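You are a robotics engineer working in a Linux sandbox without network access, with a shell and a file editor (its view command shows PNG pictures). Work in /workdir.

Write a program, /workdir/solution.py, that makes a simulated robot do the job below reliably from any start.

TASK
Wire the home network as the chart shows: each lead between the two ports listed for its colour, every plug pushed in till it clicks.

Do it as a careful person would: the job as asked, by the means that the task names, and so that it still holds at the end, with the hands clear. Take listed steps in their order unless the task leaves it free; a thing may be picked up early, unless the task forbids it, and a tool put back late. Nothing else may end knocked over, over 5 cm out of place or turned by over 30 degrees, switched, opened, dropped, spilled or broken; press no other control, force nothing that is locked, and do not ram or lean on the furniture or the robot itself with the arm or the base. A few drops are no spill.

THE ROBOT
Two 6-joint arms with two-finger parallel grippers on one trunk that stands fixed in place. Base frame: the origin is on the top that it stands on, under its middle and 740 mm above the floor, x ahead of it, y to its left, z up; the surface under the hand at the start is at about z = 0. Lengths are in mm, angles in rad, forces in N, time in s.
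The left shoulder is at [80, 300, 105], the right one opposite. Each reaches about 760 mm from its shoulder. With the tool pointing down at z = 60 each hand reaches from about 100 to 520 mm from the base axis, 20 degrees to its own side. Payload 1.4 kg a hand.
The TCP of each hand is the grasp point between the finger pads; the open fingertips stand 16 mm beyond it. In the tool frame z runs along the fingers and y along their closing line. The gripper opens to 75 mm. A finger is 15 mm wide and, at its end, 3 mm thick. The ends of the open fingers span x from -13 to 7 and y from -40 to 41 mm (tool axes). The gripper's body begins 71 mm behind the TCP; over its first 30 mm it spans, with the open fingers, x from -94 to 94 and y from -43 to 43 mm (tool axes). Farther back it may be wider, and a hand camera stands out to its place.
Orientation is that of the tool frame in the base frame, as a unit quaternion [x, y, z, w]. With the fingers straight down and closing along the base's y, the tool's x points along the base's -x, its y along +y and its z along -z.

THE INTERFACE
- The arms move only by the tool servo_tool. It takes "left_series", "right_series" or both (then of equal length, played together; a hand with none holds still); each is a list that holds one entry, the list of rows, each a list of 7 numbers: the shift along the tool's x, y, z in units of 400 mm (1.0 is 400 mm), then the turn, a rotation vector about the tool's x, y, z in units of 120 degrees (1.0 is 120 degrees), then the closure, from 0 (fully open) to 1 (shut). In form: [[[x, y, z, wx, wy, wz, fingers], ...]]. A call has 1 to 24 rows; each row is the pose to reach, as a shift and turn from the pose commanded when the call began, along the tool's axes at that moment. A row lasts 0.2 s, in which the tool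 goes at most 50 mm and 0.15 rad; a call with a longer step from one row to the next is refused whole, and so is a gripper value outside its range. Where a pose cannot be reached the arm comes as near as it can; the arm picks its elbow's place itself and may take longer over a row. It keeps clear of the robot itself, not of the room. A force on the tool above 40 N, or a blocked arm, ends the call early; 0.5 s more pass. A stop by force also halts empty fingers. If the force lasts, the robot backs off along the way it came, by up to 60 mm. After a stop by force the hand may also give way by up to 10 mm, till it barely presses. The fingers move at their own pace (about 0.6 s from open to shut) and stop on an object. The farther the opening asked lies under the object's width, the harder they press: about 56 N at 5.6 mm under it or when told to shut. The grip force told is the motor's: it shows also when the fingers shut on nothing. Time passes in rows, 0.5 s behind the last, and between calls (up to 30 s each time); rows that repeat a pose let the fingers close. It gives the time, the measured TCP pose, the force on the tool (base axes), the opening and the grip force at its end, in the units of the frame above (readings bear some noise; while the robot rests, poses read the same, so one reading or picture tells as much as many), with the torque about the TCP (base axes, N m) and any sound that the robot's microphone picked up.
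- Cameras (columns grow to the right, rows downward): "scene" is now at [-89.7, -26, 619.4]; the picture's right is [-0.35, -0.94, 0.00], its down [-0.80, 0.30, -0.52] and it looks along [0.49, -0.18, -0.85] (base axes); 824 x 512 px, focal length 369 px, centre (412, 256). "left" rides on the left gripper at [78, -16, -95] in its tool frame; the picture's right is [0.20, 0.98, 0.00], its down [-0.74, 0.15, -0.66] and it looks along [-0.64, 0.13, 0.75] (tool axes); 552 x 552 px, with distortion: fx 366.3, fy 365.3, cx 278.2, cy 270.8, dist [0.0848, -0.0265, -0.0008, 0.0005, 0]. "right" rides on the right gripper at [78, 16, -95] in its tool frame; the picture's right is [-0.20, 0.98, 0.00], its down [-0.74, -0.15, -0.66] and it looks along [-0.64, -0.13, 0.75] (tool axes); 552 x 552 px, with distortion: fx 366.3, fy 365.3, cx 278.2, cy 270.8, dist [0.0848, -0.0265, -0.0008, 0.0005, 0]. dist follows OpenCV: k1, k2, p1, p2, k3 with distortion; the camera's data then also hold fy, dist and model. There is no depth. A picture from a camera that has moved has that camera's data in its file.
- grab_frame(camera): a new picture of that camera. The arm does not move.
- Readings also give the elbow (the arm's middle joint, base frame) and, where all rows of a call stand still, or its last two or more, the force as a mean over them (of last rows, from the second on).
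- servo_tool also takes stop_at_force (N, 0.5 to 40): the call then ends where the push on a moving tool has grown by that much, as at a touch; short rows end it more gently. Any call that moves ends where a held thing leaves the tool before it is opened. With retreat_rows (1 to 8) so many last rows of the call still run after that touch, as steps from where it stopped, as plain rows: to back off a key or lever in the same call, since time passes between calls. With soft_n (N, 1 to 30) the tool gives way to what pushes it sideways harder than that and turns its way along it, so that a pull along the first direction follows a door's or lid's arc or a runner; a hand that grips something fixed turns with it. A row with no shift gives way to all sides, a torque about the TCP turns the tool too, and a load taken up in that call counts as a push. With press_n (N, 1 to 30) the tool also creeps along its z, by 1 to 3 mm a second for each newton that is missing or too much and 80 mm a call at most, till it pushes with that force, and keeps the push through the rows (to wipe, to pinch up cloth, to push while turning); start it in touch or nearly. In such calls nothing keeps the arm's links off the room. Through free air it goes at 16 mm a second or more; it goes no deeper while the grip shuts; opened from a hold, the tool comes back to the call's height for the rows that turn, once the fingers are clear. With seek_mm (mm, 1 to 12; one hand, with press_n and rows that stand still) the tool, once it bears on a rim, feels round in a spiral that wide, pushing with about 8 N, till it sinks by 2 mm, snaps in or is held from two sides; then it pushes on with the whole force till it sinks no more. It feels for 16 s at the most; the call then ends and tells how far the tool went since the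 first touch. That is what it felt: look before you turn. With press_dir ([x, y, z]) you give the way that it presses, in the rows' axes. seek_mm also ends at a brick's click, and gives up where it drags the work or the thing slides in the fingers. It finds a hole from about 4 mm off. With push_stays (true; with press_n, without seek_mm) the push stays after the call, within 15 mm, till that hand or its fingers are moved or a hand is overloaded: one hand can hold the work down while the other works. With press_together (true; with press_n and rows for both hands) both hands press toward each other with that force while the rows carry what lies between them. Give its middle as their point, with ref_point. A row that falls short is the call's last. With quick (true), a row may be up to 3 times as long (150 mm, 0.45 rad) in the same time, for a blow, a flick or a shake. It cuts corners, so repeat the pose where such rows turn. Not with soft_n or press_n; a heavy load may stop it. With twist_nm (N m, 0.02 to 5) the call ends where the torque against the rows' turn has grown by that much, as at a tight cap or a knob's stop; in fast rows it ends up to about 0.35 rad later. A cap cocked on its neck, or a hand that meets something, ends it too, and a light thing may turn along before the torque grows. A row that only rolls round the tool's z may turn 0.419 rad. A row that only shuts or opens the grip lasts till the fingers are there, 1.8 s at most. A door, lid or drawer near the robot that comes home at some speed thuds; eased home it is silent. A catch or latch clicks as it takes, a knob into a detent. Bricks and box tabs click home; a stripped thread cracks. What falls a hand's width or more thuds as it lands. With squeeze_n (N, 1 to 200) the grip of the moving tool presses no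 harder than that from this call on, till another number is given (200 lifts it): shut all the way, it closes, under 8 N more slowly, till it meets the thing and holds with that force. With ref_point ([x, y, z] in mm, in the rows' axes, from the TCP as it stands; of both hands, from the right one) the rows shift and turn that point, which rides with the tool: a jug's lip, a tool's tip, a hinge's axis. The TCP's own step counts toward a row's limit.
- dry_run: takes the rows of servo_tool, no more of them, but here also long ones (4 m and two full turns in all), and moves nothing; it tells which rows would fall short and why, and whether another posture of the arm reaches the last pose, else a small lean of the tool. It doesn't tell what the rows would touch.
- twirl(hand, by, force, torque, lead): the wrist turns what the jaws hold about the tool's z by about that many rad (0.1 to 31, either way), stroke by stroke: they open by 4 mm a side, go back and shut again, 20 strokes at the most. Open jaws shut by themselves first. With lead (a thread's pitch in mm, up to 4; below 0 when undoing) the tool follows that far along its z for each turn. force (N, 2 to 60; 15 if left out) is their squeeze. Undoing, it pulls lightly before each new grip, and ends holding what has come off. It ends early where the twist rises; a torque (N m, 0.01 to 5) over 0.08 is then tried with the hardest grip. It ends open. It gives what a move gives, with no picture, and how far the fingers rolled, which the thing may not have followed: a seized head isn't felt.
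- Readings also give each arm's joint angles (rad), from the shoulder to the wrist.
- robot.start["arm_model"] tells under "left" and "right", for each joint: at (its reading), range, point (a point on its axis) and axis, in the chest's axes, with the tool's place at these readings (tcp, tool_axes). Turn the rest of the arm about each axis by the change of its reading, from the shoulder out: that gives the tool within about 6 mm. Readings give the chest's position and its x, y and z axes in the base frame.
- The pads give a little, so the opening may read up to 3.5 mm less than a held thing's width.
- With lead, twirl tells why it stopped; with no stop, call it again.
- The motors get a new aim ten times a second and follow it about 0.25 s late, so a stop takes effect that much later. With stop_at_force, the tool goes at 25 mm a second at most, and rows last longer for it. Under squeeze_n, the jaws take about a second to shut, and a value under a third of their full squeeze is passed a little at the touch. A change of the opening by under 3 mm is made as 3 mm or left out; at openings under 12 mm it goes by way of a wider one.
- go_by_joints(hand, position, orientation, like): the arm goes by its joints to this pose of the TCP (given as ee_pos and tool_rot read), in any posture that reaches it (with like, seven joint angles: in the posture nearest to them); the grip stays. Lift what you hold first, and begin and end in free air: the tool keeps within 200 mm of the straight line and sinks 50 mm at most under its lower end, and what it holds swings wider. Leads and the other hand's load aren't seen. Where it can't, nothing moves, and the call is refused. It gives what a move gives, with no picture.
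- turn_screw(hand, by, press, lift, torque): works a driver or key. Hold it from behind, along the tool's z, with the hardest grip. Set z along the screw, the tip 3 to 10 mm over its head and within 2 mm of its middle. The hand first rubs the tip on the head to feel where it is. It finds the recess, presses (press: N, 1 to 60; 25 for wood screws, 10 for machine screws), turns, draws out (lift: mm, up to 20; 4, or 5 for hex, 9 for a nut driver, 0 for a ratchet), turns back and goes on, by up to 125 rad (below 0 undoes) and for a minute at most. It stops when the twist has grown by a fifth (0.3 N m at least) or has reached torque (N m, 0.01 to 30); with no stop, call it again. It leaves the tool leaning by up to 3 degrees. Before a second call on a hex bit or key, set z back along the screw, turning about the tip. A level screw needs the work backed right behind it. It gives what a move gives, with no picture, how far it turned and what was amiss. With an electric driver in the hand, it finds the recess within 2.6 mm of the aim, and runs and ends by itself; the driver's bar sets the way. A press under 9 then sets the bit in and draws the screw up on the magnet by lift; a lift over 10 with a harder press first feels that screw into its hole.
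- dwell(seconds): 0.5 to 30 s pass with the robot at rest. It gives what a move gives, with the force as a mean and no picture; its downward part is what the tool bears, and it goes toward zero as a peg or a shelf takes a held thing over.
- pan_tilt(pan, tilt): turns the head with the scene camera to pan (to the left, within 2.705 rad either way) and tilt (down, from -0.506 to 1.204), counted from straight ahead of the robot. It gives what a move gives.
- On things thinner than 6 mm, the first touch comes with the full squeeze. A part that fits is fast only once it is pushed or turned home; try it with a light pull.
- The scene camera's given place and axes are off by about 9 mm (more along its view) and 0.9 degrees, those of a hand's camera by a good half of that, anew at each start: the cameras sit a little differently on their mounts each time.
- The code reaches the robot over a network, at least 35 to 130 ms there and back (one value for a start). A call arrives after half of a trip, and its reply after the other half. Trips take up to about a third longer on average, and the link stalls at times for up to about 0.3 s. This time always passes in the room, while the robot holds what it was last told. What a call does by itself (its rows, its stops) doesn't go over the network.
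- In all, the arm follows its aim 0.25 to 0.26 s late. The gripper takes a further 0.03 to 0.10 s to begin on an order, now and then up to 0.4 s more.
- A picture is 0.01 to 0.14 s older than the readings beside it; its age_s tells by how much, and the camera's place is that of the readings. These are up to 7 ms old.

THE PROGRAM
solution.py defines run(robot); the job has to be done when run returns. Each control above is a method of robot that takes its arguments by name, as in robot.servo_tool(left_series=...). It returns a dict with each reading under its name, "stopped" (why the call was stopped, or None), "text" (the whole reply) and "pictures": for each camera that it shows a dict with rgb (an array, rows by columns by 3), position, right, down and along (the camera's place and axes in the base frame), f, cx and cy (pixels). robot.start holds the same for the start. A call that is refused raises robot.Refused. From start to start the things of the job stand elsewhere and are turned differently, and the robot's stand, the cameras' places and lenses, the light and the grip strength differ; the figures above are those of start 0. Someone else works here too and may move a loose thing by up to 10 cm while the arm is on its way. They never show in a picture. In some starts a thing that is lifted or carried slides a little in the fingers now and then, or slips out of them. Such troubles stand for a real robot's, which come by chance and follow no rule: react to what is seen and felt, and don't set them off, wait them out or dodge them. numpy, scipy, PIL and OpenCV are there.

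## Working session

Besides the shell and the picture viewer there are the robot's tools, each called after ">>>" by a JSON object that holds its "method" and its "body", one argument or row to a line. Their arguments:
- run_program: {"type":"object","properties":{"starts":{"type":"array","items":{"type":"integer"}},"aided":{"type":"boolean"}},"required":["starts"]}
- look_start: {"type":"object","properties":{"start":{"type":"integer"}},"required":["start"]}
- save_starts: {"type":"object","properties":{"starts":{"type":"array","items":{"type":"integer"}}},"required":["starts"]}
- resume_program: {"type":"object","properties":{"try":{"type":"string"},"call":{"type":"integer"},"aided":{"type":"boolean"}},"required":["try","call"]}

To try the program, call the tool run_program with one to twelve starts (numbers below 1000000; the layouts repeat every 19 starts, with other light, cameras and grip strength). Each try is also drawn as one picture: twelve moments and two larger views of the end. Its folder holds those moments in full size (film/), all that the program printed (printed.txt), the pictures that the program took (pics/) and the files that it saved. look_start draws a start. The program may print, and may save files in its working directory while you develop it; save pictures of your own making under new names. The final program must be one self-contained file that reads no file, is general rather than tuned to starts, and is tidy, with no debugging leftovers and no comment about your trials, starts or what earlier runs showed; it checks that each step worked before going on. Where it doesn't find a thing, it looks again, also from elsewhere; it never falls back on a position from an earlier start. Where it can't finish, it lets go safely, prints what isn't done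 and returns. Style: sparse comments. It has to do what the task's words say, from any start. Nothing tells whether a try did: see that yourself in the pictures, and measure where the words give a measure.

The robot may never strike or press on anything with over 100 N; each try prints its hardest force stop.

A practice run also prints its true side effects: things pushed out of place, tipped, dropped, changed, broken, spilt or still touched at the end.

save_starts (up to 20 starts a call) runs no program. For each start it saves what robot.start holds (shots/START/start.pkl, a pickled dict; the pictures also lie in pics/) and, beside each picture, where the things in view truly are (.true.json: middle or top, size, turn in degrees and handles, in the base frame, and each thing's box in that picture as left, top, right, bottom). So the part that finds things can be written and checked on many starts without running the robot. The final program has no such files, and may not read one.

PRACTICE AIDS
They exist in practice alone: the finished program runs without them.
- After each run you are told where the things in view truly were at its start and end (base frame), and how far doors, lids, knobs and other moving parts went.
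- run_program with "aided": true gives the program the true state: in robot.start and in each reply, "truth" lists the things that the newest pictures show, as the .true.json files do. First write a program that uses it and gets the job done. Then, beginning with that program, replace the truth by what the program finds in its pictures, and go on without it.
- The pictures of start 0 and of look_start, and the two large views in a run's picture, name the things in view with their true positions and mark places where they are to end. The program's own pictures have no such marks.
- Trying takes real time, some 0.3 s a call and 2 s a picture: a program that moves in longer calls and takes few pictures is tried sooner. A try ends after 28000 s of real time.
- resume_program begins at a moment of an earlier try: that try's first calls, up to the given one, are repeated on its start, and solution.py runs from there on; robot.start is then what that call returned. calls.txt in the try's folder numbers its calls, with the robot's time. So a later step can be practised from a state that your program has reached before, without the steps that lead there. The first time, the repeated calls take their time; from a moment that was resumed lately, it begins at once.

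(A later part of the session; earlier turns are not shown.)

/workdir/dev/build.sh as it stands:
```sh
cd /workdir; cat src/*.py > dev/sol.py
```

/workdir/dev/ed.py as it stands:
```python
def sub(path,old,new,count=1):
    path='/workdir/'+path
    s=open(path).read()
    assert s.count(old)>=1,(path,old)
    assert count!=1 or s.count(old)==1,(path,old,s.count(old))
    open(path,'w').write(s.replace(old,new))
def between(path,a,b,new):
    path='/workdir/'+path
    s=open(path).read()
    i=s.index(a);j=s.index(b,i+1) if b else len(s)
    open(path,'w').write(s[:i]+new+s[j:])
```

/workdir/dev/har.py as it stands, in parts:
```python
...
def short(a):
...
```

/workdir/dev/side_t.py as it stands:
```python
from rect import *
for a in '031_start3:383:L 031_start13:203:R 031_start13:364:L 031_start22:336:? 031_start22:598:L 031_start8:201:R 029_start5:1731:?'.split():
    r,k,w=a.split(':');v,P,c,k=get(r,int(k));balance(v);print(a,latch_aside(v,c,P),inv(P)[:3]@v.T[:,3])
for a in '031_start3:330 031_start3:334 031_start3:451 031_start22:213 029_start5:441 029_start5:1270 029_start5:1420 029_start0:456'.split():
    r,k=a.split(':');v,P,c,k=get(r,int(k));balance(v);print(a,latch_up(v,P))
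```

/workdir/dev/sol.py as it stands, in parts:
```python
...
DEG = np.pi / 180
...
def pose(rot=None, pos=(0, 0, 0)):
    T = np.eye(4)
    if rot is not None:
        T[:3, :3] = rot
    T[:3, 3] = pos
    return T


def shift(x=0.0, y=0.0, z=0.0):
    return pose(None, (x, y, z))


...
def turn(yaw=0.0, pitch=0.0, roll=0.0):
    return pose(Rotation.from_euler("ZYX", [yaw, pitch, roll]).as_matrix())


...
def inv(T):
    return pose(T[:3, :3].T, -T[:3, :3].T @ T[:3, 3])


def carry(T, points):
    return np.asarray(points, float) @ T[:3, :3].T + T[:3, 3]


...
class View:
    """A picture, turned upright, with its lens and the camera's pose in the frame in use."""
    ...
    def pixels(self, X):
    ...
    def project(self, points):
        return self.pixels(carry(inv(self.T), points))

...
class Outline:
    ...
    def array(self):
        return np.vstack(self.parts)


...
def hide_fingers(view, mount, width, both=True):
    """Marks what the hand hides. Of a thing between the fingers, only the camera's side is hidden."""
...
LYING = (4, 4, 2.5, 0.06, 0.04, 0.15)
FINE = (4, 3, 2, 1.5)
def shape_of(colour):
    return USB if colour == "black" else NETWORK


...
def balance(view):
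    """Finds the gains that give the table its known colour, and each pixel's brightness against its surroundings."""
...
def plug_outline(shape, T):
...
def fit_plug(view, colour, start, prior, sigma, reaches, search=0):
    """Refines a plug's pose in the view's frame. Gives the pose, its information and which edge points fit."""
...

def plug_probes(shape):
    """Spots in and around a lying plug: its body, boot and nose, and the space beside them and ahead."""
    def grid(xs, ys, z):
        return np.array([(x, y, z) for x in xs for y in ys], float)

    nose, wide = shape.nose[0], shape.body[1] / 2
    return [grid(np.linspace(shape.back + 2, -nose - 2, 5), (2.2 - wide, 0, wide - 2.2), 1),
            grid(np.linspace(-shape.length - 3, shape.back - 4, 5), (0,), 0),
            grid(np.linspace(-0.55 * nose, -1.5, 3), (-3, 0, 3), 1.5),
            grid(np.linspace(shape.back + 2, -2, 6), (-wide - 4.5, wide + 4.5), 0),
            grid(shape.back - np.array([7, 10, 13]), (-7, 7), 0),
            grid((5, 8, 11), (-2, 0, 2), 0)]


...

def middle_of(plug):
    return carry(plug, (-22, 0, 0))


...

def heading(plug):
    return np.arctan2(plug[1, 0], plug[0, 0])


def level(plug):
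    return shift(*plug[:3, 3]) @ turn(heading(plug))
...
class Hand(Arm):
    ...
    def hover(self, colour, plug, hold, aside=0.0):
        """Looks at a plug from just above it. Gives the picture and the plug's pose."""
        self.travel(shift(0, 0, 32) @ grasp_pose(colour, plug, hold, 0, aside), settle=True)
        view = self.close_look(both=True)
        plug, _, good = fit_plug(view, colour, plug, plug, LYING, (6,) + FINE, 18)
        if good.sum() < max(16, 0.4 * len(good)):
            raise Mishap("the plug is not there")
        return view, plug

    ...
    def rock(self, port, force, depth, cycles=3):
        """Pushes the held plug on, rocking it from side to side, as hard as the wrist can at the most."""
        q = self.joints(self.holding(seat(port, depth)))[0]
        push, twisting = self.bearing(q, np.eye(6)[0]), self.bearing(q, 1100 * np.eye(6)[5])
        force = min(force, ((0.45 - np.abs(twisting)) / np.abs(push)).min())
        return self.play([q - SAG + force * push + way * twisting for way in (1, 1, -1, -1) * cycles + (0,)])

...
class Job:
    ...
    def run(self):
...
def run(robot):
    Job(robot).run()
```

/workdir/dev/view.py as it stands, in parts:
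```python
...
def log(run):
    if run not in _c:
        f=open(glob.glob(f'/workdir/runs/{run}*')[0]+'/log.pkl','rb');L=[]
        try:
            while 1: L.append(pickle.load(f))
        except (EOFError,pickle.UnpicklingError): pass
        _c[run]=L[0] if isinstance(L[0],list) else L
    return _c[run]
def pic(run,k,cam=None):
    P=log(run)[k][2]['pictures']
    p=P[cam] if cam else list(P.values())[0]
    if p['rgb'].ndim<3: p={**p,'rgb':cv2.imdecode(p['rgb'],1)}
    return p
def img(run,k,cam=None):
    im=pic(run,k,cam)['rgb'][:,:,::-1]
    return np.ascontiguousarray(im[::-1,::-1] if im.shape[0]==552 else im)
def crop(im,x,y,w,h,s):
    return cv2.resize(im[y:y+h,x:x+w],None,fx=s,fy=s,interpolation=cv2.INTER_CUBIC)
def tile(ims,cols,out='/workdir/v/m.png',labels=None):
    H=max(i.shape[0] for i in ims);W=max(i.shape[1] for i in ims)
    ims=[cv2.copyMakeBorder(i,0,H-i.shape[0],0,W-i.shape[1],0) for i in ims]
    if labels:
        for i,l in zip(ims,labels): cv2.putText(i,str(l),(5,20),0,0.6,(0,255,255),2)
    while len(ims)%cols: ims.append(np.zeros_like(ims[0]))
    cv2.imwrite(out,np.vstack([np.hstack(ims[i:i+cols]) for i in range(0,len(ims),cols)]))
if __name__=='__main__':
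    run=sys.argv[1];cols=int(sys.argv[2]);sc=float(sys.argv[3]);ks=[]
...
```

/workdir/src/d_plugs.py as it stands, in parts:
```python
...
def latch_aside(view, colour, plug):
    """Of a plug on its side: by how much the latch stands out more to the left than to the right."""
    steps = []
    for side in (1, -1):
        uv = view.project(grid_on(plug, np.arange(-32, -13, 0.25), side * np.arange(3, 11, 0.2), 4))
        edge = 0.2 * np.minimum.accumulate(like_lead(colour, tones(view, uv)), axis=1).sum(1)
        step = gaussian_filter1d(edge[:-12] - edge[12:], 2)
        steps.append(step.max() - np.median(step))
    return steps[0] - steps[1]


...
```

```bash
cd /workdir/dev && python3 - <<'E'
from ed import *
sub('src/d_plugs.py','np.arange(-32, -13, 0.25), side','np.arange(-31, -16, 0.25), side')
E
sh build.sh; python3 side_t.py | head -7
```

```text
031_start3:383:L 0.073374964 [-147.98013494   -9.12843532   88.96354729]
031_start13:203:R -1.0809183 [-150.0190361   -23.71879381   85.07243566]
031_start13:364:L 0.088526905 [-157.76412342   10.15396678   77.21124334]
031_start22:336:? -0.12594673 [-169.54152357  -11.50289277   86.73429431]
031_start22:598:L 0.29552996 [-153.67131544  -22.75892707   85.99892287]
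031_start8:201:R -0.87839615 [-148.4400453   -20.00829095   93.2660945 ]
029_start5:1731:? -2.5985658 [-159.69922877   -3.39872755   85.26955441]
```

>>> {"method": "run_program", "body": {
  "starts": [3,8,13,14,22,27,32]
}}

```text
start 3: the program ran to its end; ended at 795 s after 430 calls; force stops 0; side effects: none; picture: runs/032_start3/film.png
truly, at the start (base frame, mm): red patch lead middle [300.0, 239.0, 3.0]; red plug middle [397.0, 226.0, 6.0], turned -110.0 degrees; red plug middle [384.0, 188.0, 6.0], turned -110.0 degrees; yellow patch lead middle [298.0, 328.0, 3.0]; yellow plug middle [395.0, 312.0, 6.0], turned -111.0 degrees; yellow plug middle [380.0, 275.0, 6.0], turned -111.0 degrees; green patch lead middle [272.0, -71.0, 3.0]; green plug middle [380.0, -38.0, 6.0], turned -83.0 degrees; green plug middle [385.0, -78.0, 6.0], turned -83.0 degrees; orange patch lead middle [337.0, 143.0, 4.0]; orange plug middle [447.0, 154.0, 7.0], turned 102.0 degrees; orange plug middle [443.0, 126.0, 6.0], turned 73.0 degrees; blue patch lead middle [349.0, 57.0, 3.0]; blue plug middle [457.0, 35.0, 6.0], turned -111.0 degrees; blue plug middle [452.0, 10.0, 6.0], turned -107.0 degrees; pink patch lead middle [213.0, -183.0, 3.0]
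truly, at the end (base frame, mm): red patch lead middle [300.0, 239.0, 3.0]; red plug middle [397.0, 226.0, 6.0], turned -110.0 degrees; red plug middle [384.0, 188.0, 6.0], turned -110.0 degrees; yellow patch lead middle [298.0, 328.0, 3.0]; yellow plug middle [395.0, 312.0, 6.0], turned -111.0 degrees; yellow plug middle [380.0, 275.0, 6.0], turned -111.0 degrees; green patch lead middle [272.0, -71.0, 3.0]; green plug middle [380.0, -38.0, 6.0], turned -83.0 degrees; green plug middle [385.0, -78.0, 6.0], turned -83.0 degrees; orange patch lead middle [340.0, 56.0, 7.0]; orange plug middle [442.0, 102.0, 6.0], turned 119.0 degrees; orange plug middle [446.0, 69.0, 6.0], turned 91.0 degrees; blue patch lead middle [349.0, 57.0, 3.0]; blue plug middle [457.0, 35.0, 6.0], turned -111.0 degrees; blue plug middle [452.0, 10.0, 6.0], turned -107.0 degrees; pink patch lead middle [213.0, -183.0, 3.0]
plugged 0 failures {}

start 8: the program ran to its end; ended at 851 s after 457 calls; force stops 0; side effects: none; picture: runs/032_start8/film.png
truly, at the start (base frame, mm): red patch lead middle [339.0, 275.0, 3.0]; red plug middle [435.0, 295.0, 6.0], turned -90.0 degrees; red plug middle [435.0, 255.0, 6.0], turned -90.0 degrees; yellow patch lead middle [366.0, 334.0, 3.0]; yellow plug middle [456.0, 373.0, 6.0], turned -79.0 degrees; yellow plug middle [464.0, 334.0, 6.0], turned -79.0 degrees; green patch lead middle [274.0, 51.0, 6.0]; green plug middle [378.0, 14.0, 6.0], turned -121.0 degrees; green plug middle [362.0, -23.0, 6.0], turned -121.0 degrees; orange patch lead middle [299.0, 117.0, 15.0]; orange plug middle [386.0, 187.0, 8.0], turned -141.0 degrees; orange plug middle [400.0, 161.0, 7.0], turned -154.0 degrees; blue patch lead middle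 [352.0, 104.0, 3.0]; blue plug middle [461.0, 76.0, 6.0], turned -114.0 degrees; blue plug middle [444.0, 40.0, 6.0], turned -114.0 degrees; pink patch lead middle [335.0, -270.0, 5.0]
truly, at the end (base frame, mm): red patch lead middle [338.0, 269.0, 3.0]; red plug middle [434.0, 295.0, 6.0], turned -88.0 degrees; red plug middle [433.0, 255.0, 6.0], turned -86.0 degrees; yellow patch lead middle [366.0, 334.0, 3.0]; yellow plug middle [456.0, 373.0, 6.0], turned -79.0 degrees; yellow plug middle [464.0, 334.0, 6.0], turned -79.0 degrees; green patch lead middle [379.0, -33.0, 15.0]; green plug middle [472.0, 1.0, 8.0], turned -90.0 degrees; green plug middle [466.0, -109.0, 9.0], turned -121.0 degrees; orange patch lead middle [390.0, 17.0, 27.0]; orange plug middle [478.0, -77.0, 28.0], turned -92.0 degrees; orange plug middle [478.0, 110.0, 29.0], turned -91.0 degrees; blue patch lead middle [352.0, 104.0, 3.0]; blue plug middle [461.0, 76.0, 6.0], turned -114.0 degrees; blue plug middle [444.0, 40.0, 6.0], turned -114.0 degrees; pink patch lead middle [336.0, -271.0, 4.0]
plugged 3 failures {'black': 14}

start 13: the program ran to its end; ended at 264 s after 157 calls; force stops 0; side effects: none; picture: runs/032_start13/film.png
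truly, at the start (base frame, mm): red patch lead middle [295.0, 224.0, 20.0]; red plug middle [392.0, 219.0, 9.0], turned 177.0 degrees; red plug middle [378.0, 180.0, 7.0], turned -152.0 degrees; yellow patch lead middle [317.0, 263.0, 3.0]; yellow plug middle [397.0, 319.0, 6.0], turned -68.0 degrees; yellow plug middle [413.0, 282.0, 6.0], turned -67.0 degrees; green patch lead middle [228.0, -40.0, 4.0]; green plug middle [341.0, -24.0, 6.0], turned -89.0 degrees; green plug middle [337.0, -53.0, 6.0], turned -86.0 degrees; orange patch lead middle [241.0, 129.0, 3.0]; orange plug middle [352.0, 152.0, 6.0], turned -89.0 degrees; orange plug middle [353.0, 112.0, 6.0], turned -89.0 degrees; blue patch lead middle [290.0, 9.0, 3.0]; blue plug middle [387.0, 56.0, 6.0], turned -64.0 degrees; blue plug middle [405.0, 20.0, 6.0], turned -64.0 degrees; pink patch lead middle [304.0, -180.0, 3.0]
truly, at the end (base frame, mm): red patch lead middle [334.0, 294.0, 17.0]; red plug middle [428.0, 332.0, 28.0], turned -90.0 degrees; red plug middle [428.0, 258.0, 28.0], turned -89.0 degrees; yellow patch lead middle [317.0, 267.0, 3.0]; yellow plug middle [398.0, 319.0, 6.0], turned -68.0 degrees; yellow plug middle [414.0, 288.0, 6.0], turned -69.0 degrees; green patch lead middle [228.0, -40.0, 4.0]; green plug middle [341.0, -24.0, 6.0], turned -89.0 degrees; green plug middle [337.0, -53.0, 6.0], turned -86.0 degrees; orange patch lead middle [241.0, 129.0, 3.0]; orange plug middle [352.0, 152.0, 6.0], turned -89.0 degrees; orange plug middle [353.0, 112.0, 6.0], turned -89.0 degrees; blue patch lead middle [290.0, 9.0, 3.0]; blue plug middle [387.0, 56.0, 6.0], turned -64.0 degrees; blue plug middle [405.0, 20.0, 6.0], turned -64.0 degrees; pink patch lead middle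 [304.0, -180.0, 3.0]
plugged 2 failures {}

start 14: the program ran to its end; ended at 139 s after 77 calls; force stops 0; side effects: none; picture: runs/032_start14/film.png
truly, at the start (base frame, mm): red patch lead middle [365.0, 255.0, 3.0]; red plug middle [462.0, 235.0, 6.0], turned -113.0 degrees; red plug middle [445.0, 199.0, 6.0], turned -115.0 degrees; yellow patch lead middle [258.0, 287.0, 4.0]; yellow plug middle [340.0, 339.0, 6.0], turned -69.0 degrees; yellow plug middle [353.0, 308.0, 6.0], turned -66.0 degrees; green patch lead middle [317.0, -66.0, 3.0]; green plug middle [421.0, -34.0, 6.0], turned -74.0 degrees; green plug middle [431.0, -73.0, 6.0], turned -74.0 degrees; orange patch lead middle [280.0, 125.0, 4.0]; orange plug middle [394.0, 145.0, 6.0], turned -86.0 degrees; orange plug middle [387.0, 123.0, 6.0], turned -79.0 degrees; blue patch lead middle [282.0, 73.0, 4.0]; blue plug middle [393.0, 69.0, 6.0], turned -102.0 degrees; blue plug middle [389.0, 31.0, 6.0], turned -102.0 degrees; pink patch lead middle [337.0, -262.0, 3.0]
truly, at the end (base frame, mm): red patch lead middle [365.0, 255.0, 3.0]; red plug middle [462.0, 235.0, 6.0], turned -113.0 degrees; red plug middle [445.0, 199.0, 6.0], turned -115.0 degrees; yellow patch lead middle [258.0, 287.0, 4.0]; yellow plug middle [340.0, 339.0, 6.0], turned -69.0 degrees; yellow plug middle [353.0, 308.0, 6.0], turned -66.0 degrees; green patch lead middle [317.0, -66.0, 3.0]; green plug middle [421.0, -34.0, 6.0], turned -74.0 degrees; green plug middle [431.0, -73.0, 6.0], turned -74.0 degrees; orange patch lead middle [377.0, -32.0, 18.0]; orange plug middle [478.0, 60.0, 29.0], turned -90.0 degrees; orange plug middle [477.0, -127.0, 28.0], turned -92.0 degrees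; blue patch lead middle [291.0, 60.0, 20.0]; blue plug middle [395.0, 21.0, 21.0], turned 159.0 degrees; blue plug middle [392.0, 18.0, 7.0], turned -126.0 degrees; pink patch lead middle [337.0, -262.0, 3.0]
plugged 2 failures {}

start 22: the program ran to its end; ended at 804 s after 421 calls; force stops 0; side effects: none; picture: runs/032_start22/film.png
truly, at the start (base frame, mm): red patch lead middle [300.0, 239.0, 3.0]; red plug middle [397.0, 226.0, 6.0], turned -110.0 degrees; red plug middle [384.0, 188.0, 6.0], turned -110.0 degrees; yellow patch lead middle [298.0, 328.0, 3.0]; yellow plug middle [395.0, 312.0, 6.0], turned -111.0 degrees; yellow plug middle [380.0, 275.0, 6.0], turned -111.0 degrees; green patch lead middle [272.0, -71.0, 3.0]; green plug middle [380.0, -38.0, 6.0], turned -83.0 degrees; green plug middle [385.0, -78.0, 6.0], turned -83.0 degrees; orange patch lead middle [337.0, 143.0, 4.0]; orange plug middle [447.0, 154.0, 7.0], turned 102.0 degrees; orange plug middle [443.0, 126.0, 6.0], turned 73.0 degrees; blue patch lead middle [349.0, 57.0, 3.0]; blue plug middle [457.0, 35.0, 6.0], turned -111.0 degrees; blue plug middle [452.0, 10.0, 6.0], turned -107.0 degrees; pink patch lead middle [213.0, -183.0, 3.0]
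truly, at the end (base frame, mm): red patch lead middle [300.0, 239.0, 3.0]; red plug middle [397.0, 226.0, 6.0], turned -110.0 degrees; red plug middle [384.0, 188.0, 6.0], turned -110.0 degrees; yellow patch lead middle [298.0, 328.0, 3.0]; yellow plug middle [395.0, 312.0, 6.0], turned -111.0 degrees; yellow plug middle [380.0, 275.0, 6.0], turned -111.0 degrees; green patch lead middle [272.0, -71.0, 3.0]; green plug middle [380.0, -38.0, 6.0], turned -83.0 degrees; green plug middle [385.0, -78.0, 6.0], turned -83.0 degrees; orange patch lead middle [338.0, 57.0, 7.0]; orange plug middle [438.0, 106.0, 6.0], turned 121.0 degrees; orange plug middle [444.0, 68.0, 6.0], turned 90.0 degrees; blue patch lead middle [350.0, 56.0, 3.0]; blue plug middle [457.0, 33.0, 6.0], turned -111.0 degrees; blue plug middle [452.0, 10.0, 6.0], turned -107.0 degrees; pink patch lead middle [213.0, -183.0, 3.0]
plugged 0 failures {'orange': 1}

start 27: the program ran to its end; ended at 677 s after 323 calls; force stops 0; side effects: none; picture: runs/032_start27/film.png
truly, at the start (base frame, mm): red patch lead middle [339.0, 275.0, 3.0]; red plug middle [435.0, 295.0, 6.0], turned -90.0 degrees; red plug middle [435.0, 255.0, 6.0], turned -90.0 degrees; yellow patch lead middle [366.0, 334.0, 3.0]; yellow plug middle [456.0, 373.0, 6.0], turned -79.0 degrees; yellow plug middle [464.0, 334.0, 6.0], turned -79.0 degrees; green patch lead middle [274.0, 51.0, 6.0]; green plug middle [378.0, 14.0, 6.0], turned -121.0 degrees; green plug middle [362.0, -23.0, 6.0], turned -121.0 degrees; orange patch lead middle [299.0, 117.0, 15.0]; orange plug middle [386.0, 187.0, 8.0], turned -141.0 degrees; orange plug middle [400.0, 161.0, 7.0], turned -154.0 degrees; blue patch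 lead middle [352.0, 104.0, 3.0]; blue plug middle [461.0, 76.0, 6.0], turned -114.0 degrees; blue plug middle [444.0, 40.0, 6.0], turned -114.0 degrees; pink patch lead middle [335.0, -270.0, 5.0]
truly, at the end (base frame, mm): red patch lead middle [339.0, 275.0, 3.0]; red plug middle [435.0, 295.0, 6.0], turned -90.0 degrees; red plug middle [435.0, 255.0, 6.0], turned -90.0 degrees; yellow patch lead middle [366.0, 334.0, 3.0]; yellow plug middle [456.0, 373.0, 6.0], turned -79.0 degrees; yellow plug middle [464.0, 334.0, 6.0], turned -79.0 degrees; green patch lead middle [330.0, 3.0, 8.0]; green plug middle [436.0, -12.0, 6.0], turned 90.0 degrees; green plug middle [425.0, -52.0, 7.0], turned 54.0 degrees; orange patch lead middle [377.0, 18.0, 17.0]; orange plug middle [478.0, 109.0, 28.0], turned -90.0 degrees; orange plug middle [478.0, -77.0, 28.0], turned -92.0 degrees; blue patch lead middle [352.0, 104.0, 3.0]; blue plug middle [461.0, 76.0, 6.0], turned -114.0 degrees; blue plug middle [444.0, 40.0, 6.0], turned -114.0 degrees; pink patch lead middle [336.0, -272.0, 5.0]
plugged 3 failures {'black': 15}

start 32: the program ran to its end; ended at 216 s after 128 calls; force stops 0; side effects: none; picture: runs/032_start32/film.png
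truly, at the start (base frame, mm): red patch lead middle [295.0, 224.0, 20.0]; red plug middle [392.0, 219.0, 9.0], turned 177.0 degrees; red plug middle [378.0, 180.0, 7.0], turned -152.0 degrees; yellow patch lead middle [317.0, 263.0, 3.0]; yellow plug middle [397.0, 319.0, 6.0], turned -68.0 degrees; yellow plug middle [413.0, 282.0, 6.0], turned -67.0 degrees; green patch lead middle [228.0, -40.0, 4.0]; green plug middle [341.0, -24.0, 6.0], turned -89.0 degrees; green plug middle [337.0, -53.0, 6.0], turned -86.0 degrees; orange patch lead middle [241.0, 129.0, 3.0]; orange plug middle [352.0, 152.0, 6.0], turned -89.0 degrees; orange plug middle [353.0, 112.0, 6.0], turned -89.0 degrees; blue patch lead middle [290.0, 9.0, 3.0]; blue plug middle [387.0, 56.0, 6.0], turned -64.0 degrees; blue plug middle [405.0, 20.0, 6.0], turned -64.0 degrees; pink patch lead middle [304.0, -180.0, 3.0]
truly, at the end (base frame, mm): red patch lead middle [334.0, 294.0, 17.0]; red plug middle [428.0, 332.0, 28.0], turned -89.0 degrees; red plug middle [428.0, 258.0, 29.0], turned -91.0 degrees; yellow patch lead middle [316.0, 264.0, 3.0]; yellow plug middle [397.0, 319.0, 6.0], turned -68.0 degrees; yellow plug middle [413.0, 282.0, 6.0], turned -68.0 degrees; green patch lead middle [228.0, -40.0, 4.0]; green plug middle [341.0, -24.0, 6.0], turned -89.0 degrees; green plug middle [337.0, -53.0, 6.0], turned -86.0 degrees; orange patch lead middle [241.0, 129.0, 3.0]; orange plug middle [352.0, 152.0, 6.0], turned -89.0 degrees; orange plug middle [353.0, 112.0, 6.0], turned -89.0 degrees; blue patch lead middle [290.0, 9.0, 3.0]; blue plug middle [387.0, 56.0, 6.0], turned -64.0 degrees; blue plug middle [405.0, 20.0, 6.0], turned -64.0 degrees; pink patch lead middle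 [304.0, -180.0, 3.0]
plugged 2 failures {}
```

```bash
cd /workdir && cat > dev/tr.sh <<'E'
# sh dev/tr.sh RUN [from] [count]
grep -v -E "overview|offset|rock.*[0-9] $| locate [a-z]*$|clear|landing|latch_up|refit|shut|pick ->" /workdir/runs/$1/trace.txt | awk -v a=${2:-0} '$1>=a' | head -${3:-60} | cut -c1-${4:-170}
E
sh dev/tr.sh 032_start3 0 50
```

```text
 188   33  plug_end orange 1 False
 219   33   locate -> (<-21.1 115.7 10.7 | 12 -7 0>,<-24.0 75.4 6.2 | -17 -2 1>) 
 220   40   pick R orange <-24.0 75.4 6.2 | -17 -2 1> (0.52,0.38)
 225   40    fingers -> (2,0,-1.75,28.30,2.77) 
 234   54   turn_over R (0.52,0.38) orange <-24.0 75.4 6.2 | -17 -2 1> <-21.1 115.7 10.7 | 12 -7 0> 2
 236   58   turn_over MISHAP no room to roll the plug
 236   58   move_plug orange <-24.0 75.4 6.2 | -17 -2 1> <-21.1 115.7 10.7 | 12 -7 0> <-24.0 50.4 6.0 | 0 0 0>
 239   58    pick L orange <-24.0 75.4 6.2 | -17 -2 1> (0.52,0.00) ANY
 243   58     fingers -> (0,0,-1.00,22.80,3.54) 
 254   82    lay L <-24.0 48.0 6.0 | 0 0 0>
 257   86  plug_end orange 1 False
 289   86   locate -> (<-33.0 112.2 7.5 | 28 -4 -0>,<-21.6 47.8 5.8 | -4 -1 1>) 
 290   92   pick R orange <-21.6 47.8 5.8 | -4 -1 1> (0.52,0.00)
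 295   92    fingers -> (0,0,0.00,24.80,5.46) 
 303  103   turn_over R (0.52,0.00) orange <-21.6 47.8 5.8 | -4 -1 1> <-33.0 112.2 7.5 | 28 -4 -0> 2
 305  107   turn_over MISHAP no room to roll the plug
 305  107   move_plug orange <-21.6 47.8 5.8 | -4 -1 1> <-33.0 112.2 7.5 | 28 -4 -0> <-21.6 22.8 6.0 | 0 0 0>
 308  107    pick L orange <-21.6 47.8 5.8 | -4 -1 1> (0.52,0.00) ANY
 312  107     fingers -> (0,0,0.00,24.80,5.46) 
 322  128    lay L <-20.0 24.0 6.0 | 0 0 0>
 325  133  plug_end orange 1 False
 353  133   locate -> (<-42.2 103.8 5.8 | 39 -3 -0>,<-20.5 24.7 6.3 | -1 -1 0>) 
 354  138   pick R orange <-20.5 24.7 6.3 | -1 -1 0> (0.52,0.00)
 359  138    fingers -> (2,0,0.00,24.80,5.46) 
 367  150   turn_over R (0.52,0.00) orange <-20.5 24.7 6.3 | -1 -1 0> <-42.2 103.8 5.8 | 39 -3 -0> 2
 369  153   turn_over MISHAP no room to roll the plug
 369  153   move_plug orange <-20.5 24.7 6.3 | -1 -1 0> <-42.2 103.8 5.8 | 39 -3 -0> <-20.5 -0.3 6.0 | 0 0 0>
 372  153    pick L orange <-20.5 24.7 6.3 | -1 -1 0> (0.52,0.00) ANY
 376  153     fingers -> (6,0,0.00,24.80,5.45) 
 386  174    lay L <-20.0 24.0 6.0 | 0 0 0>
 389  179  plug_end orange 1 False
 417  179   locate -> (<-43.2 99.4 5.4 | 41 -3 -0>,<-20.2 22.2 5.3 | -0 -1 1>) 
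 418  184   pick R orange <-20.2 22.2 5.3 | -0 -1 1> (0.52,0.00)
 423  184    fingers -> (6,0,0.50,23.80,4.51) 
 431  196   turn_over R (0.52,0.00) orange <-20.2 22.2 5.3 | -0 -1 1> <-43.2 99.4 5.4 | 41 -3 -0> 2
 433  199   turn_over MISHAP no room to roll the plug
 433  199   move_plug orange <-20.2 22.2 5.3 | -0 -1 1> <-43.2 99.4 5.4 | 41 -3 -0> <-20.2 -2.8 6.0 | 0 0 0>
 436  199    pick L orange <-20.2 22.2 5.3 | -0 -1 1> (0.52,0.00) ANY
 440  199     fingers -> (15,0,0.25,24.30,4.98) 
 450  220    lay L <-20.0 24.0 6.0 | 0 0 0>
 453  225  plug_end orange 1 False
 479  225   locate -> (<-41.7 97.3 5.8 | 40 -2 -0>,<-20.3 24.6 5.6 | 0 -1 1>) 
 480  230   pick R orange <-20.3 24.6 5.6 | 0 -1 1> (0.52,0.00)
 485  230    fingers -> (6,0,0.00,24.80,5.46) 
 493  242   turn_over R (0.52,0.00) orange <-20.3 24.6 5.6 | 0 -1 1> <-41.7 97.3 5.8 | 40 -2 -0> 2
 495  245   turn_over MISHAP no room to roll the plug
 495  245   move_plug orange <-20.3 24.6 5.6 | 0 -1 1> <-41.7 97.3 5.8 | 40 -2 -0> <-20.3 -0.4 6.0 | 0 0 0>
 498  245    pick L orange <-20.3 24.6 5.6 | 0 -1 1> (0.52,0.00) ANY
 502  245     fingers -> (4,0,0.25,24.30,4.96) 
 512  266    lay L <-20.0 24.0 6.0 | 0 0 0>
```

```bash
cd /workdir && sh dev/tr.sh 032_start27 250 75
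```

```text
 251   50   turn_over R (0.52,0.00) orange <-65.6 79.6 2.9 | 28 -2 -9> <-82.4 110.9 1.8 | 42 -1 -10> 1
 253   53    latch_side R orange <-65.6 79.6 2.9 | 28 -2 -9> (0.52,0.00)
 257   53    latch_side -> 0.06 
 257   53   turn_over MISHAP no room to roll the plug
 257   53   move_plug orange <-65.6 79.6 2.9 | 28 -2 -9> <-82.4 110.9 1.8 | 42 -1 -10> <-65.6 54.6 6.0 | 0 0 0>
 260   53    pick L orange <-65.6 79.6 2.9 | 28 -2 -9> (0.52,0.00) ANY
 264   53     fingers -> (0,0,0.00,24.80,5.46) 
 274   79    lay L <-64.0 56.0 6.0 | 0 0 0>
 277   85  plug_end orange 1 False
 312   85   locate -> (<-98.0 116.3 4.1 | 28 -3 -1>,<-72.8 64.5 5.5 | 10 0 10>) 
 313   90   pick R orange <-72.8 64.5 5.5 | 10 0 10> (0.52,0.00)
 315   97    regain R
 319   97    fingers -> (0,0,0.00,24.80,5.46) 
 329  109   plug_in R panel A
 337  117    rock R panel A 12 5 2 -> True -228.0
 343  124    rock R panel A 12 5 2 -> True -183.0
 346  129    rock R panel A 18 11.00 -> True -300.0
 347  133    rock R panel A 26 11.00 -> True -394.0
 348  137    rock R panel A 26 11.00 -> True -391.0
 349  139    push_home R panel A orange 0.77
 358  152     rock R panel A 24 11.00 -> True -370.0 snap
 361  157  plug_end orange 1 False
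 390  157   locate -> (<-120.5 76.4 4.0 | 61 1 1>) 
 390  157   pick L orange <-120.5 76.4 4.0 | 61 1 1> (0.52,0.00)
 395  157    fingers -> (6,0,0.00,24.80,5.46) 
 405  178   plug_in L switch 4
 413  186    rock L switch 4 12 5 2 -> True -229.0
 416  191    rock L switch 4 18 11.00 -> True -343.0
 417  196    rock L switch 4 26 11.00 -> True -434.0
 418  200    rock L switch 4 26 11.00 -> True -432.0
 419  202    push_home L switch 4 orange 0.77
 420  203     play -> True SHORT r as the arm can: row 1 (row 1: the arm can't take that pose from this posture; short by 0.0 mm and 0.052 rad) right_ee_pos: [302.2, -331
 421  207     regain L
 429  219     rock L switch 4 24 11.00 -> True -379.0 snap
 432  223  inspect (orange)
 463  223   shortfall orange panel A -> 0.00 k=435
 483  223   shortfall orange switch 4 -> 0.00 k=466
 483  223  plug_end black 1 False
 551  223   locate -> (<-133.4 -297.8 2.9 | -2 -1 -1>,<-139.6 -327.6 0.6 | -26 3 1>) 
 551  223   pick R black <-139.6 -327.6 0.6 | -26 3 1> (0.52,0.00)
 555  223    fingers -> (4,0,-2.25,22.30,1.16) 
 567  260   plug_in R backup USB
 578  272    rock R backup USB 12 5 2 -> True -250.0
 581  276    rock R backup USB 18 6.10 -> True -367.0
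 582  281    rock R backup USB 26 6.10 -> True -415.0
 583  285    rock R backup USB 26 6.10 -> True -415.0
 584  287    push_home R backup USB black 0.77
 593  301     rock R backup USB 24 6.10 -> True -421.0 snap
 596  305  plug_end black 1 False
 625  305   locate -> (<-192.7 -327.3 0.7 | 114 1 9>) 
 625  305   pick R black <-192.7 -327.3 0.7 | 114 1 9> (0.52,0.00)
 630  305   pick MISHAP the plug is not there
 630  305  plug_end MISHAP the plug is not there
 630  305  inspect (black)
 645  305   shortfall black backup USB -> 0.00 k=633
 648  305   shortfall black server USB -> None k=633
 648  305  plug_end black 1 False
 670  305   locate -> (<-190.1 -325.6 -0.5 | 116 0 11>) 
 670  305   pick R black <-190.1 -325.6 -0.5 | 116 0 11> (0.52,0.00)
 675  305   pick MISHAP the plug is not there
 675  305  plug_end MISHAP the plug is not there
 675  305  inspect (black)
 689  305   shortfall black backup USB -> 0.00 k=678
 692  305   shortfall black server USB -> None k=678
 692  305  plug_end black 1 True
 715  305   locate -> (<-191.0 -325.9 0.0 | 116 -0 11>) 
 715  305   move_plug black <-191.0 -325.9 0.0 | 116 -0 11> None <-45.0 -382.1 4.5 | 35 0 0>
 718  305    pick R black <-191.0 -325.9 0.0 | 116 -0 11> (0.14,0.00) ANY
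 722  305     look R True -> . NOT PLACED
 723  305    pick MISHAP the plug is not there
 723  305   move_plug MISHAP the plug is not there
 723  305  plug_end MISHAP the plug is not there
 723  305  inspect (black)
 737  305   shortfall black backup USB -> 0.00 k=726
 740  305   shortfall black server USB -> 0.00 k=726
```

```bash
cd /workdir/dev && python3 view.py 032_start27 3 1.0 550-554 623-630 | true; python3 - <<'E'
from view import *
L=log('032_start27');print([k for k in range(483,632) if L[k][0]=='grab_frame'])
L=log('032_start8');print([k for k in range(0,900) if L[k][0]=='grab_frame'])
E
sh tr.sh 032_start8 0 200 | grep -n black | head -24
```

```text
[486, 519, 553, 558, 562, 569, 573, 576, 579, 587, 591, 598, 628]
[2, 4, 6, 8, 10, 87, 89, 91, 93, 156, 190, 195, 199, 205, 209, 214, 218, 229, 261, 265, 269, 275, 279, 282, 285, 293, 310, 315, 319, 325, 329, 332, 340, 344, 352, 384, 403, 424, 459, 477, 480, 514, 518, 530, 562, 598, 601, 637, 641, 654, 687, 724, 727, 732, 736, 745, 786, 817, 822, 826, 833, 838, 841, 844, 847, 850, 853, 856, 859, 862, 865, 868, 871, 874, 877, 880, 883, 891]
33: 401  188  plug_end black 1 False
35: 512  188   pick R black <-140.2 -327.4 0.6 | -24 3 2> (0.52,0.00)
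38: 516  188  inspect (black)
39: 525  188   shortfall black backup USB -> None k=518
40: 528  188   shortfall black server USB -> None k=518
41: 528  188  plug_end black 1 False
43: 635  188   pick R black <-139.3 -328.5 -0.5 | -26 4 1> (0.52,0.00)
46: 639  188  inspect (black)
47: 649  188   shortfall black backup USB -> None k=641
48: 652  188   shortfall black server USB -> None k=641
49: 652  188  plug_end black 1 True
51: 722  188   move_plug black <-139.3 -327.6 1.2 | -23 1 4> <-131.8 -297.8 1.5 | 1 -1 1> <-139.3 -352.6 4.5 | 0 0 0>
52: 725  188    pick R black <-139.3 -327.6 1.2 | -23 1 4> (0.14,0.00) ANY
55: 743  276  plug_end black 1 False
57: 815  276   pick R black <-148.2 -344.4 3.1 | 0 2 -7> (0.52,0.00)
74: 889  367  inspect (black)
75: 899  367   shortfall black backup USB -> None k=891
76: 902  367   shortfall black server USB -> None k=891
77: 902  367  plug_end black 1 False
79: 980  367   pick R black <-61.8 -462.3 0.9 | -11 4 1> (0.52,0.00)
89:1026  442    push_home R backup USB black 0.77
94:1041  473  plug_end black 1 False
96:1064  473   pick R black <-195.1 -327.5 -0.2 | 119 -0 19> (0.52,-0.38)
99:1069  473  inspect (black)
```

```bash
cd /workdir/dev && cat > cv.py <<'E'
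# centre crops: python3 cv.py cols zoom x y w h RUN:k ...
from view import *
cols,z,x,y,w,h=int(sys.argv[1]),float(sys.argv[2]),*map(int,sys.argv[3:7]);A=[a.split(':') for a in sys.argv[7:]]
tile([(255*(crop(img(r,int(k)),x,y,w,h,z)/255.)**float(os.environ.get('G',1))).astype(np.uint8) for r,k in A],cols,labels=[r[9:]+':'+k for r,k in A])
E
G=0.7 python3 cv.py 4 1.3 110 160 330 340 032_start27:519 032_start27:553 032_start27:598 032_start27:628 032_start8:514 032_start8:786 032_start8:817 032_start8:841
```

```text
(no output)
```

View /workdir/v/m.png

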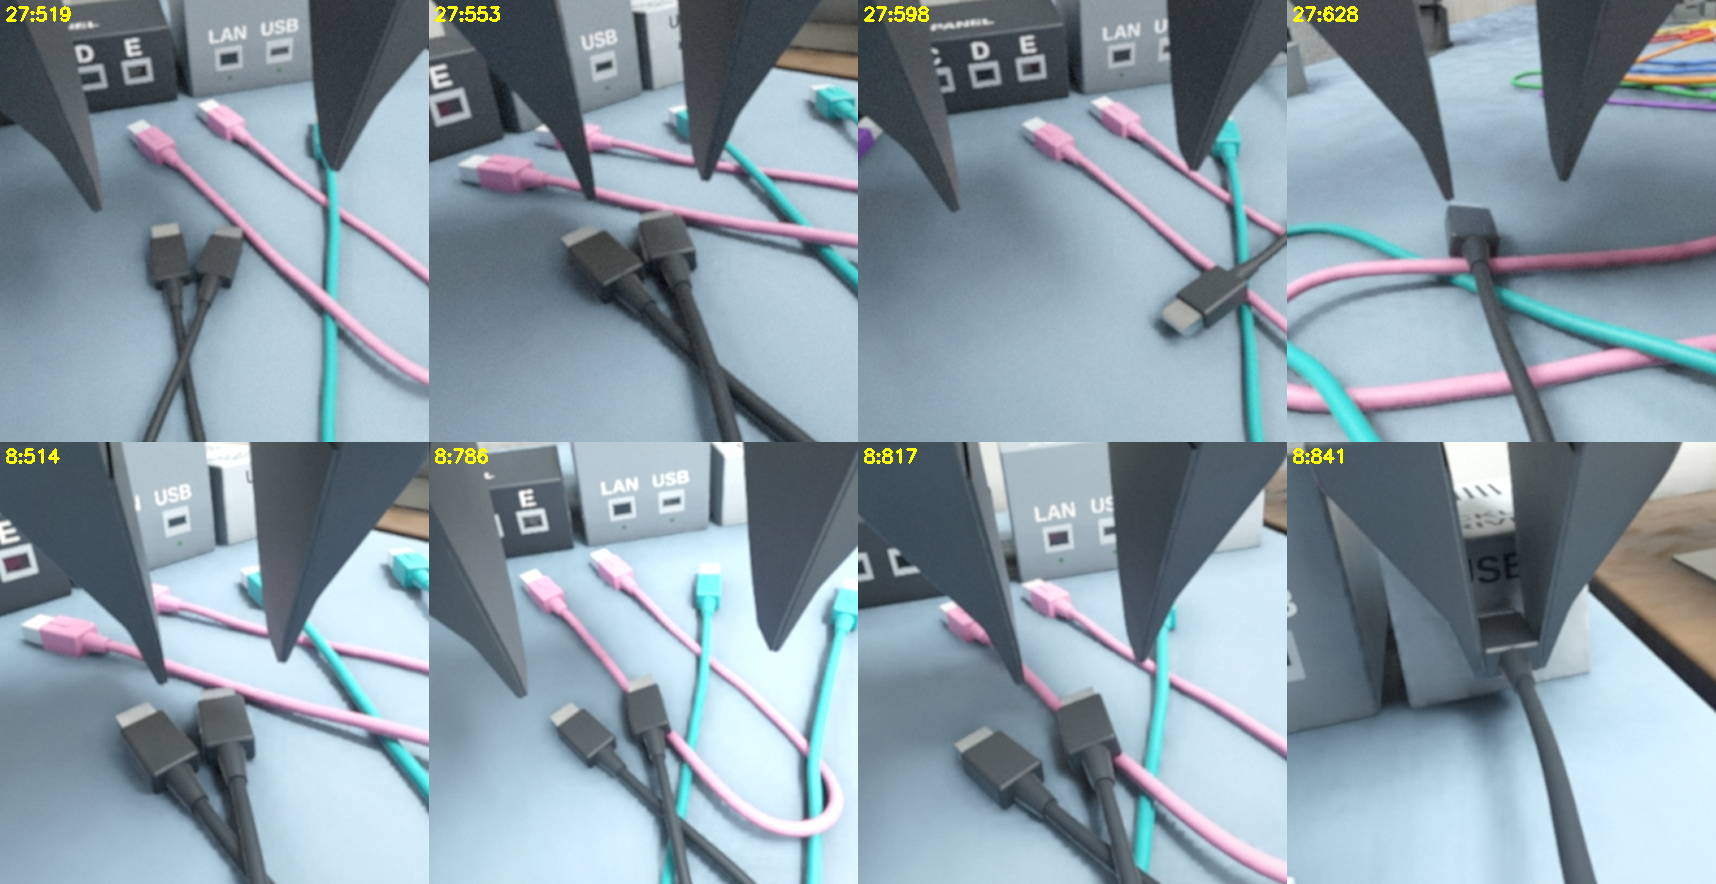

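```bash
cd /workdir/dev && python3 - <<'E'
from ed import *
sub('src/d_plugs.py','''def plug_probes(shape):''','''def fit_lying(view, colour, plug):
    """Fits a loose plug near this pose. Cords may prop up its rear, its nose or all of it."""
    shape = shape_of(colour)
    plug, _, good = fit_plug(view, colour, plug, plug, LYING, (6,) + FINE, 18)
    best = (1.15 * good.sum(), plug, good)
    for pitch, rise in [(0, 6), (10, 2.5), (20, 6), (10, 8), (-10, 3), (30, 9)] if good.sum() < 0.8 * len(good) else []:
        T = shift(*middle_of(plug)[:2], shape.rest + rise) @ turn(heading(plug), pitch * DEG) @ shift(22)
        T, _, good = fit_plug(view, colour, T, T, LYING, (6,) + FINE, 24)
        best = max(best, (good.sum(), T, good), key=lambda fit: fit[0])
    return best[1:]


def plug_probes(shape):''')
sub('src/d_plugs.py','''def middle_of(plug):''','''def heading(plug):
    return np.arctan2(plug[1, 0], plug[0, 0])


def middle_of(plug):''')
sub('src/g_hand.py','''def heading(plug):
    return np.arctan2(plug[1, 0], plug[0, 0])


''','')
sub('src/g_hand.py','''        plug, _, good = fit_plug(view, colour, plug, plug, LYING, (6,) + FINE, 18)
''','''        plug, good = fit_lying(view, colour, plug)
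''')
E
sh build.sh; cat > hov.py <<'E'
# refit hover pictures: python3 hov.py RUN[:k]...
from view import *
from sol import *
import sol,re
from har import short
def hovers(run):
    L=log(run)
    for l in open(glob.glob(f'/workdir/runs/{run}*')[0]+'/trace.txt'):
        w=l.split()
        if w[2]=='pick' and w[3] in('L','R'):
            n=[float(x) for x in re.search(r'<(.*?)>',l).group(1).replace('|','').split()]
            note=next((e for e in L[int(w[0]):int(w[0])+8] if e[0]=='note' and e[1]!='scene' and e[1]>int(w[0])),None)
            if note is None: continue
            k=note[1];v=View(pic(run,k));v.T=note[2]['T'];hide_fingers(v,note[2]['mount'],note[2]['width']);balance(v)
            yield k,w[4],shift(*n[:3])@turn(*np.array(n[3:])*DEG),v
def draw(v,c,P,good=None,half=70,size=280):
    im=np.clip(v.rgb[:,:,::-1],0,255).astype(np.uint8);ctr=v.project(middle_of(P)[None])[0];x,y=np.clip(np.round(ctr-half).astype(int),0,552-2*half)
    im=cv2.resize(im[y:y+2*half,x:x+2*half],(size,size),interpolation=cv2.INTER_CUBIC);s=size/2/half
    T=inv(v.T)@P
    for u in v.pixels(carry(T,plug_outline(shape_of(c),T)[:,:3])): cv2.circle(im,tuple(np.round((u-(x,y)+.5)*s).astype(int)),1,(0,255,0),-1)
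    return im
if __name__=='__main__':
  ims=[];lab=[]
  for a in sys.argv[1:]:
    run,*ks=a.split(':')
    for k,c,P,v in hovers(run):
        if ks and str(k) not in ks: continue
        A,_,g=fit_plug(v,c,P,P,LYING,(6,)+FINE,18);B,h=fit_lying(v,c,P)
        if ks or not np.allclose(A,B) or g.mean()<0.55:
            print(run,k,c,short(A),short(g),short(B),short(h));ims.append(draw(v,c,B));lab.append(f'{run[9:]}:{k}')
  if ims: tile(ims[:24],6,labels=lab)
E
python3 hov.py 032_start27:553:628 032_start8:514:817:727 029_start0 029_start5 032_start13 032_start14
```

```text
032_start27 553 black <-141.2 -328.8 0.4 | -30 3 0> 28/47 <-141.2 -328.8 0.4 | -30 3 0> 28/47
032_start27 628 black <-199.5 -328.3 3.1 | 116 1 7> 15/47 <-197.1 -325.6 -3.1 | 107 28 2> 26/47
032_start8 514 black <-137.6 -330.7 -1.8 | -29 2 -0> 37/48 <-137.6 -330.7 -1.8 | -29 2 -0> 37/48
032_start8 727 black <-137.9 -325.5 -0.4 | -22 4 5> 24/47 <-143.1 -323.6 5.5 | -25 8 0> 29/48
032_start8 817 black <-151.9 -345.2 6.5 | -5 0 -13> 28/47 <-161.4 -343.6 9.2 | -4 18 -11> 33/47
029_start0 448 pink <-154.3 -265.4 2.8 | -73 0 0> 23/53 <-154.3 -265.4 2.8 | -73 0 0> 23/53
029_start5 1731 red <-137.1 166.0 1.0 | 3 1 3> 25/57 <-138.3 165.8 2.1 | 2 -8 2> 33/59
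029_start5 1824 blue <-142.4 -79.8 3.8 | 71 3 -0> 39/52 <-142.7 -80.4 4.1 | 71 4 0> 46/55
029_start5 1850 blue <-142.6 -79.6 4.1 | 71 3 -1> 39/52 <-142.8 -79.9 4.3 | 71 3 -1> 46/55
029_start5 1933 green <-166.4 -123.9 8.2 | 3 0 9> 21/57 <-176.7 -124.4 12.6 | -0 5 4> 29/51
029_start5 1957 green <-160.5 -124.7 3.8 | -1 0 -9> 19/53 <-164.6 -124.9 7.7 | -0 -3 10> 33/59
029_start5 1984 green <-169.5 -123.6 9.7 | 2 -2 10> 24/54 <-169.5 -123.6 9.7 | 2 -2 10> 24/54
```

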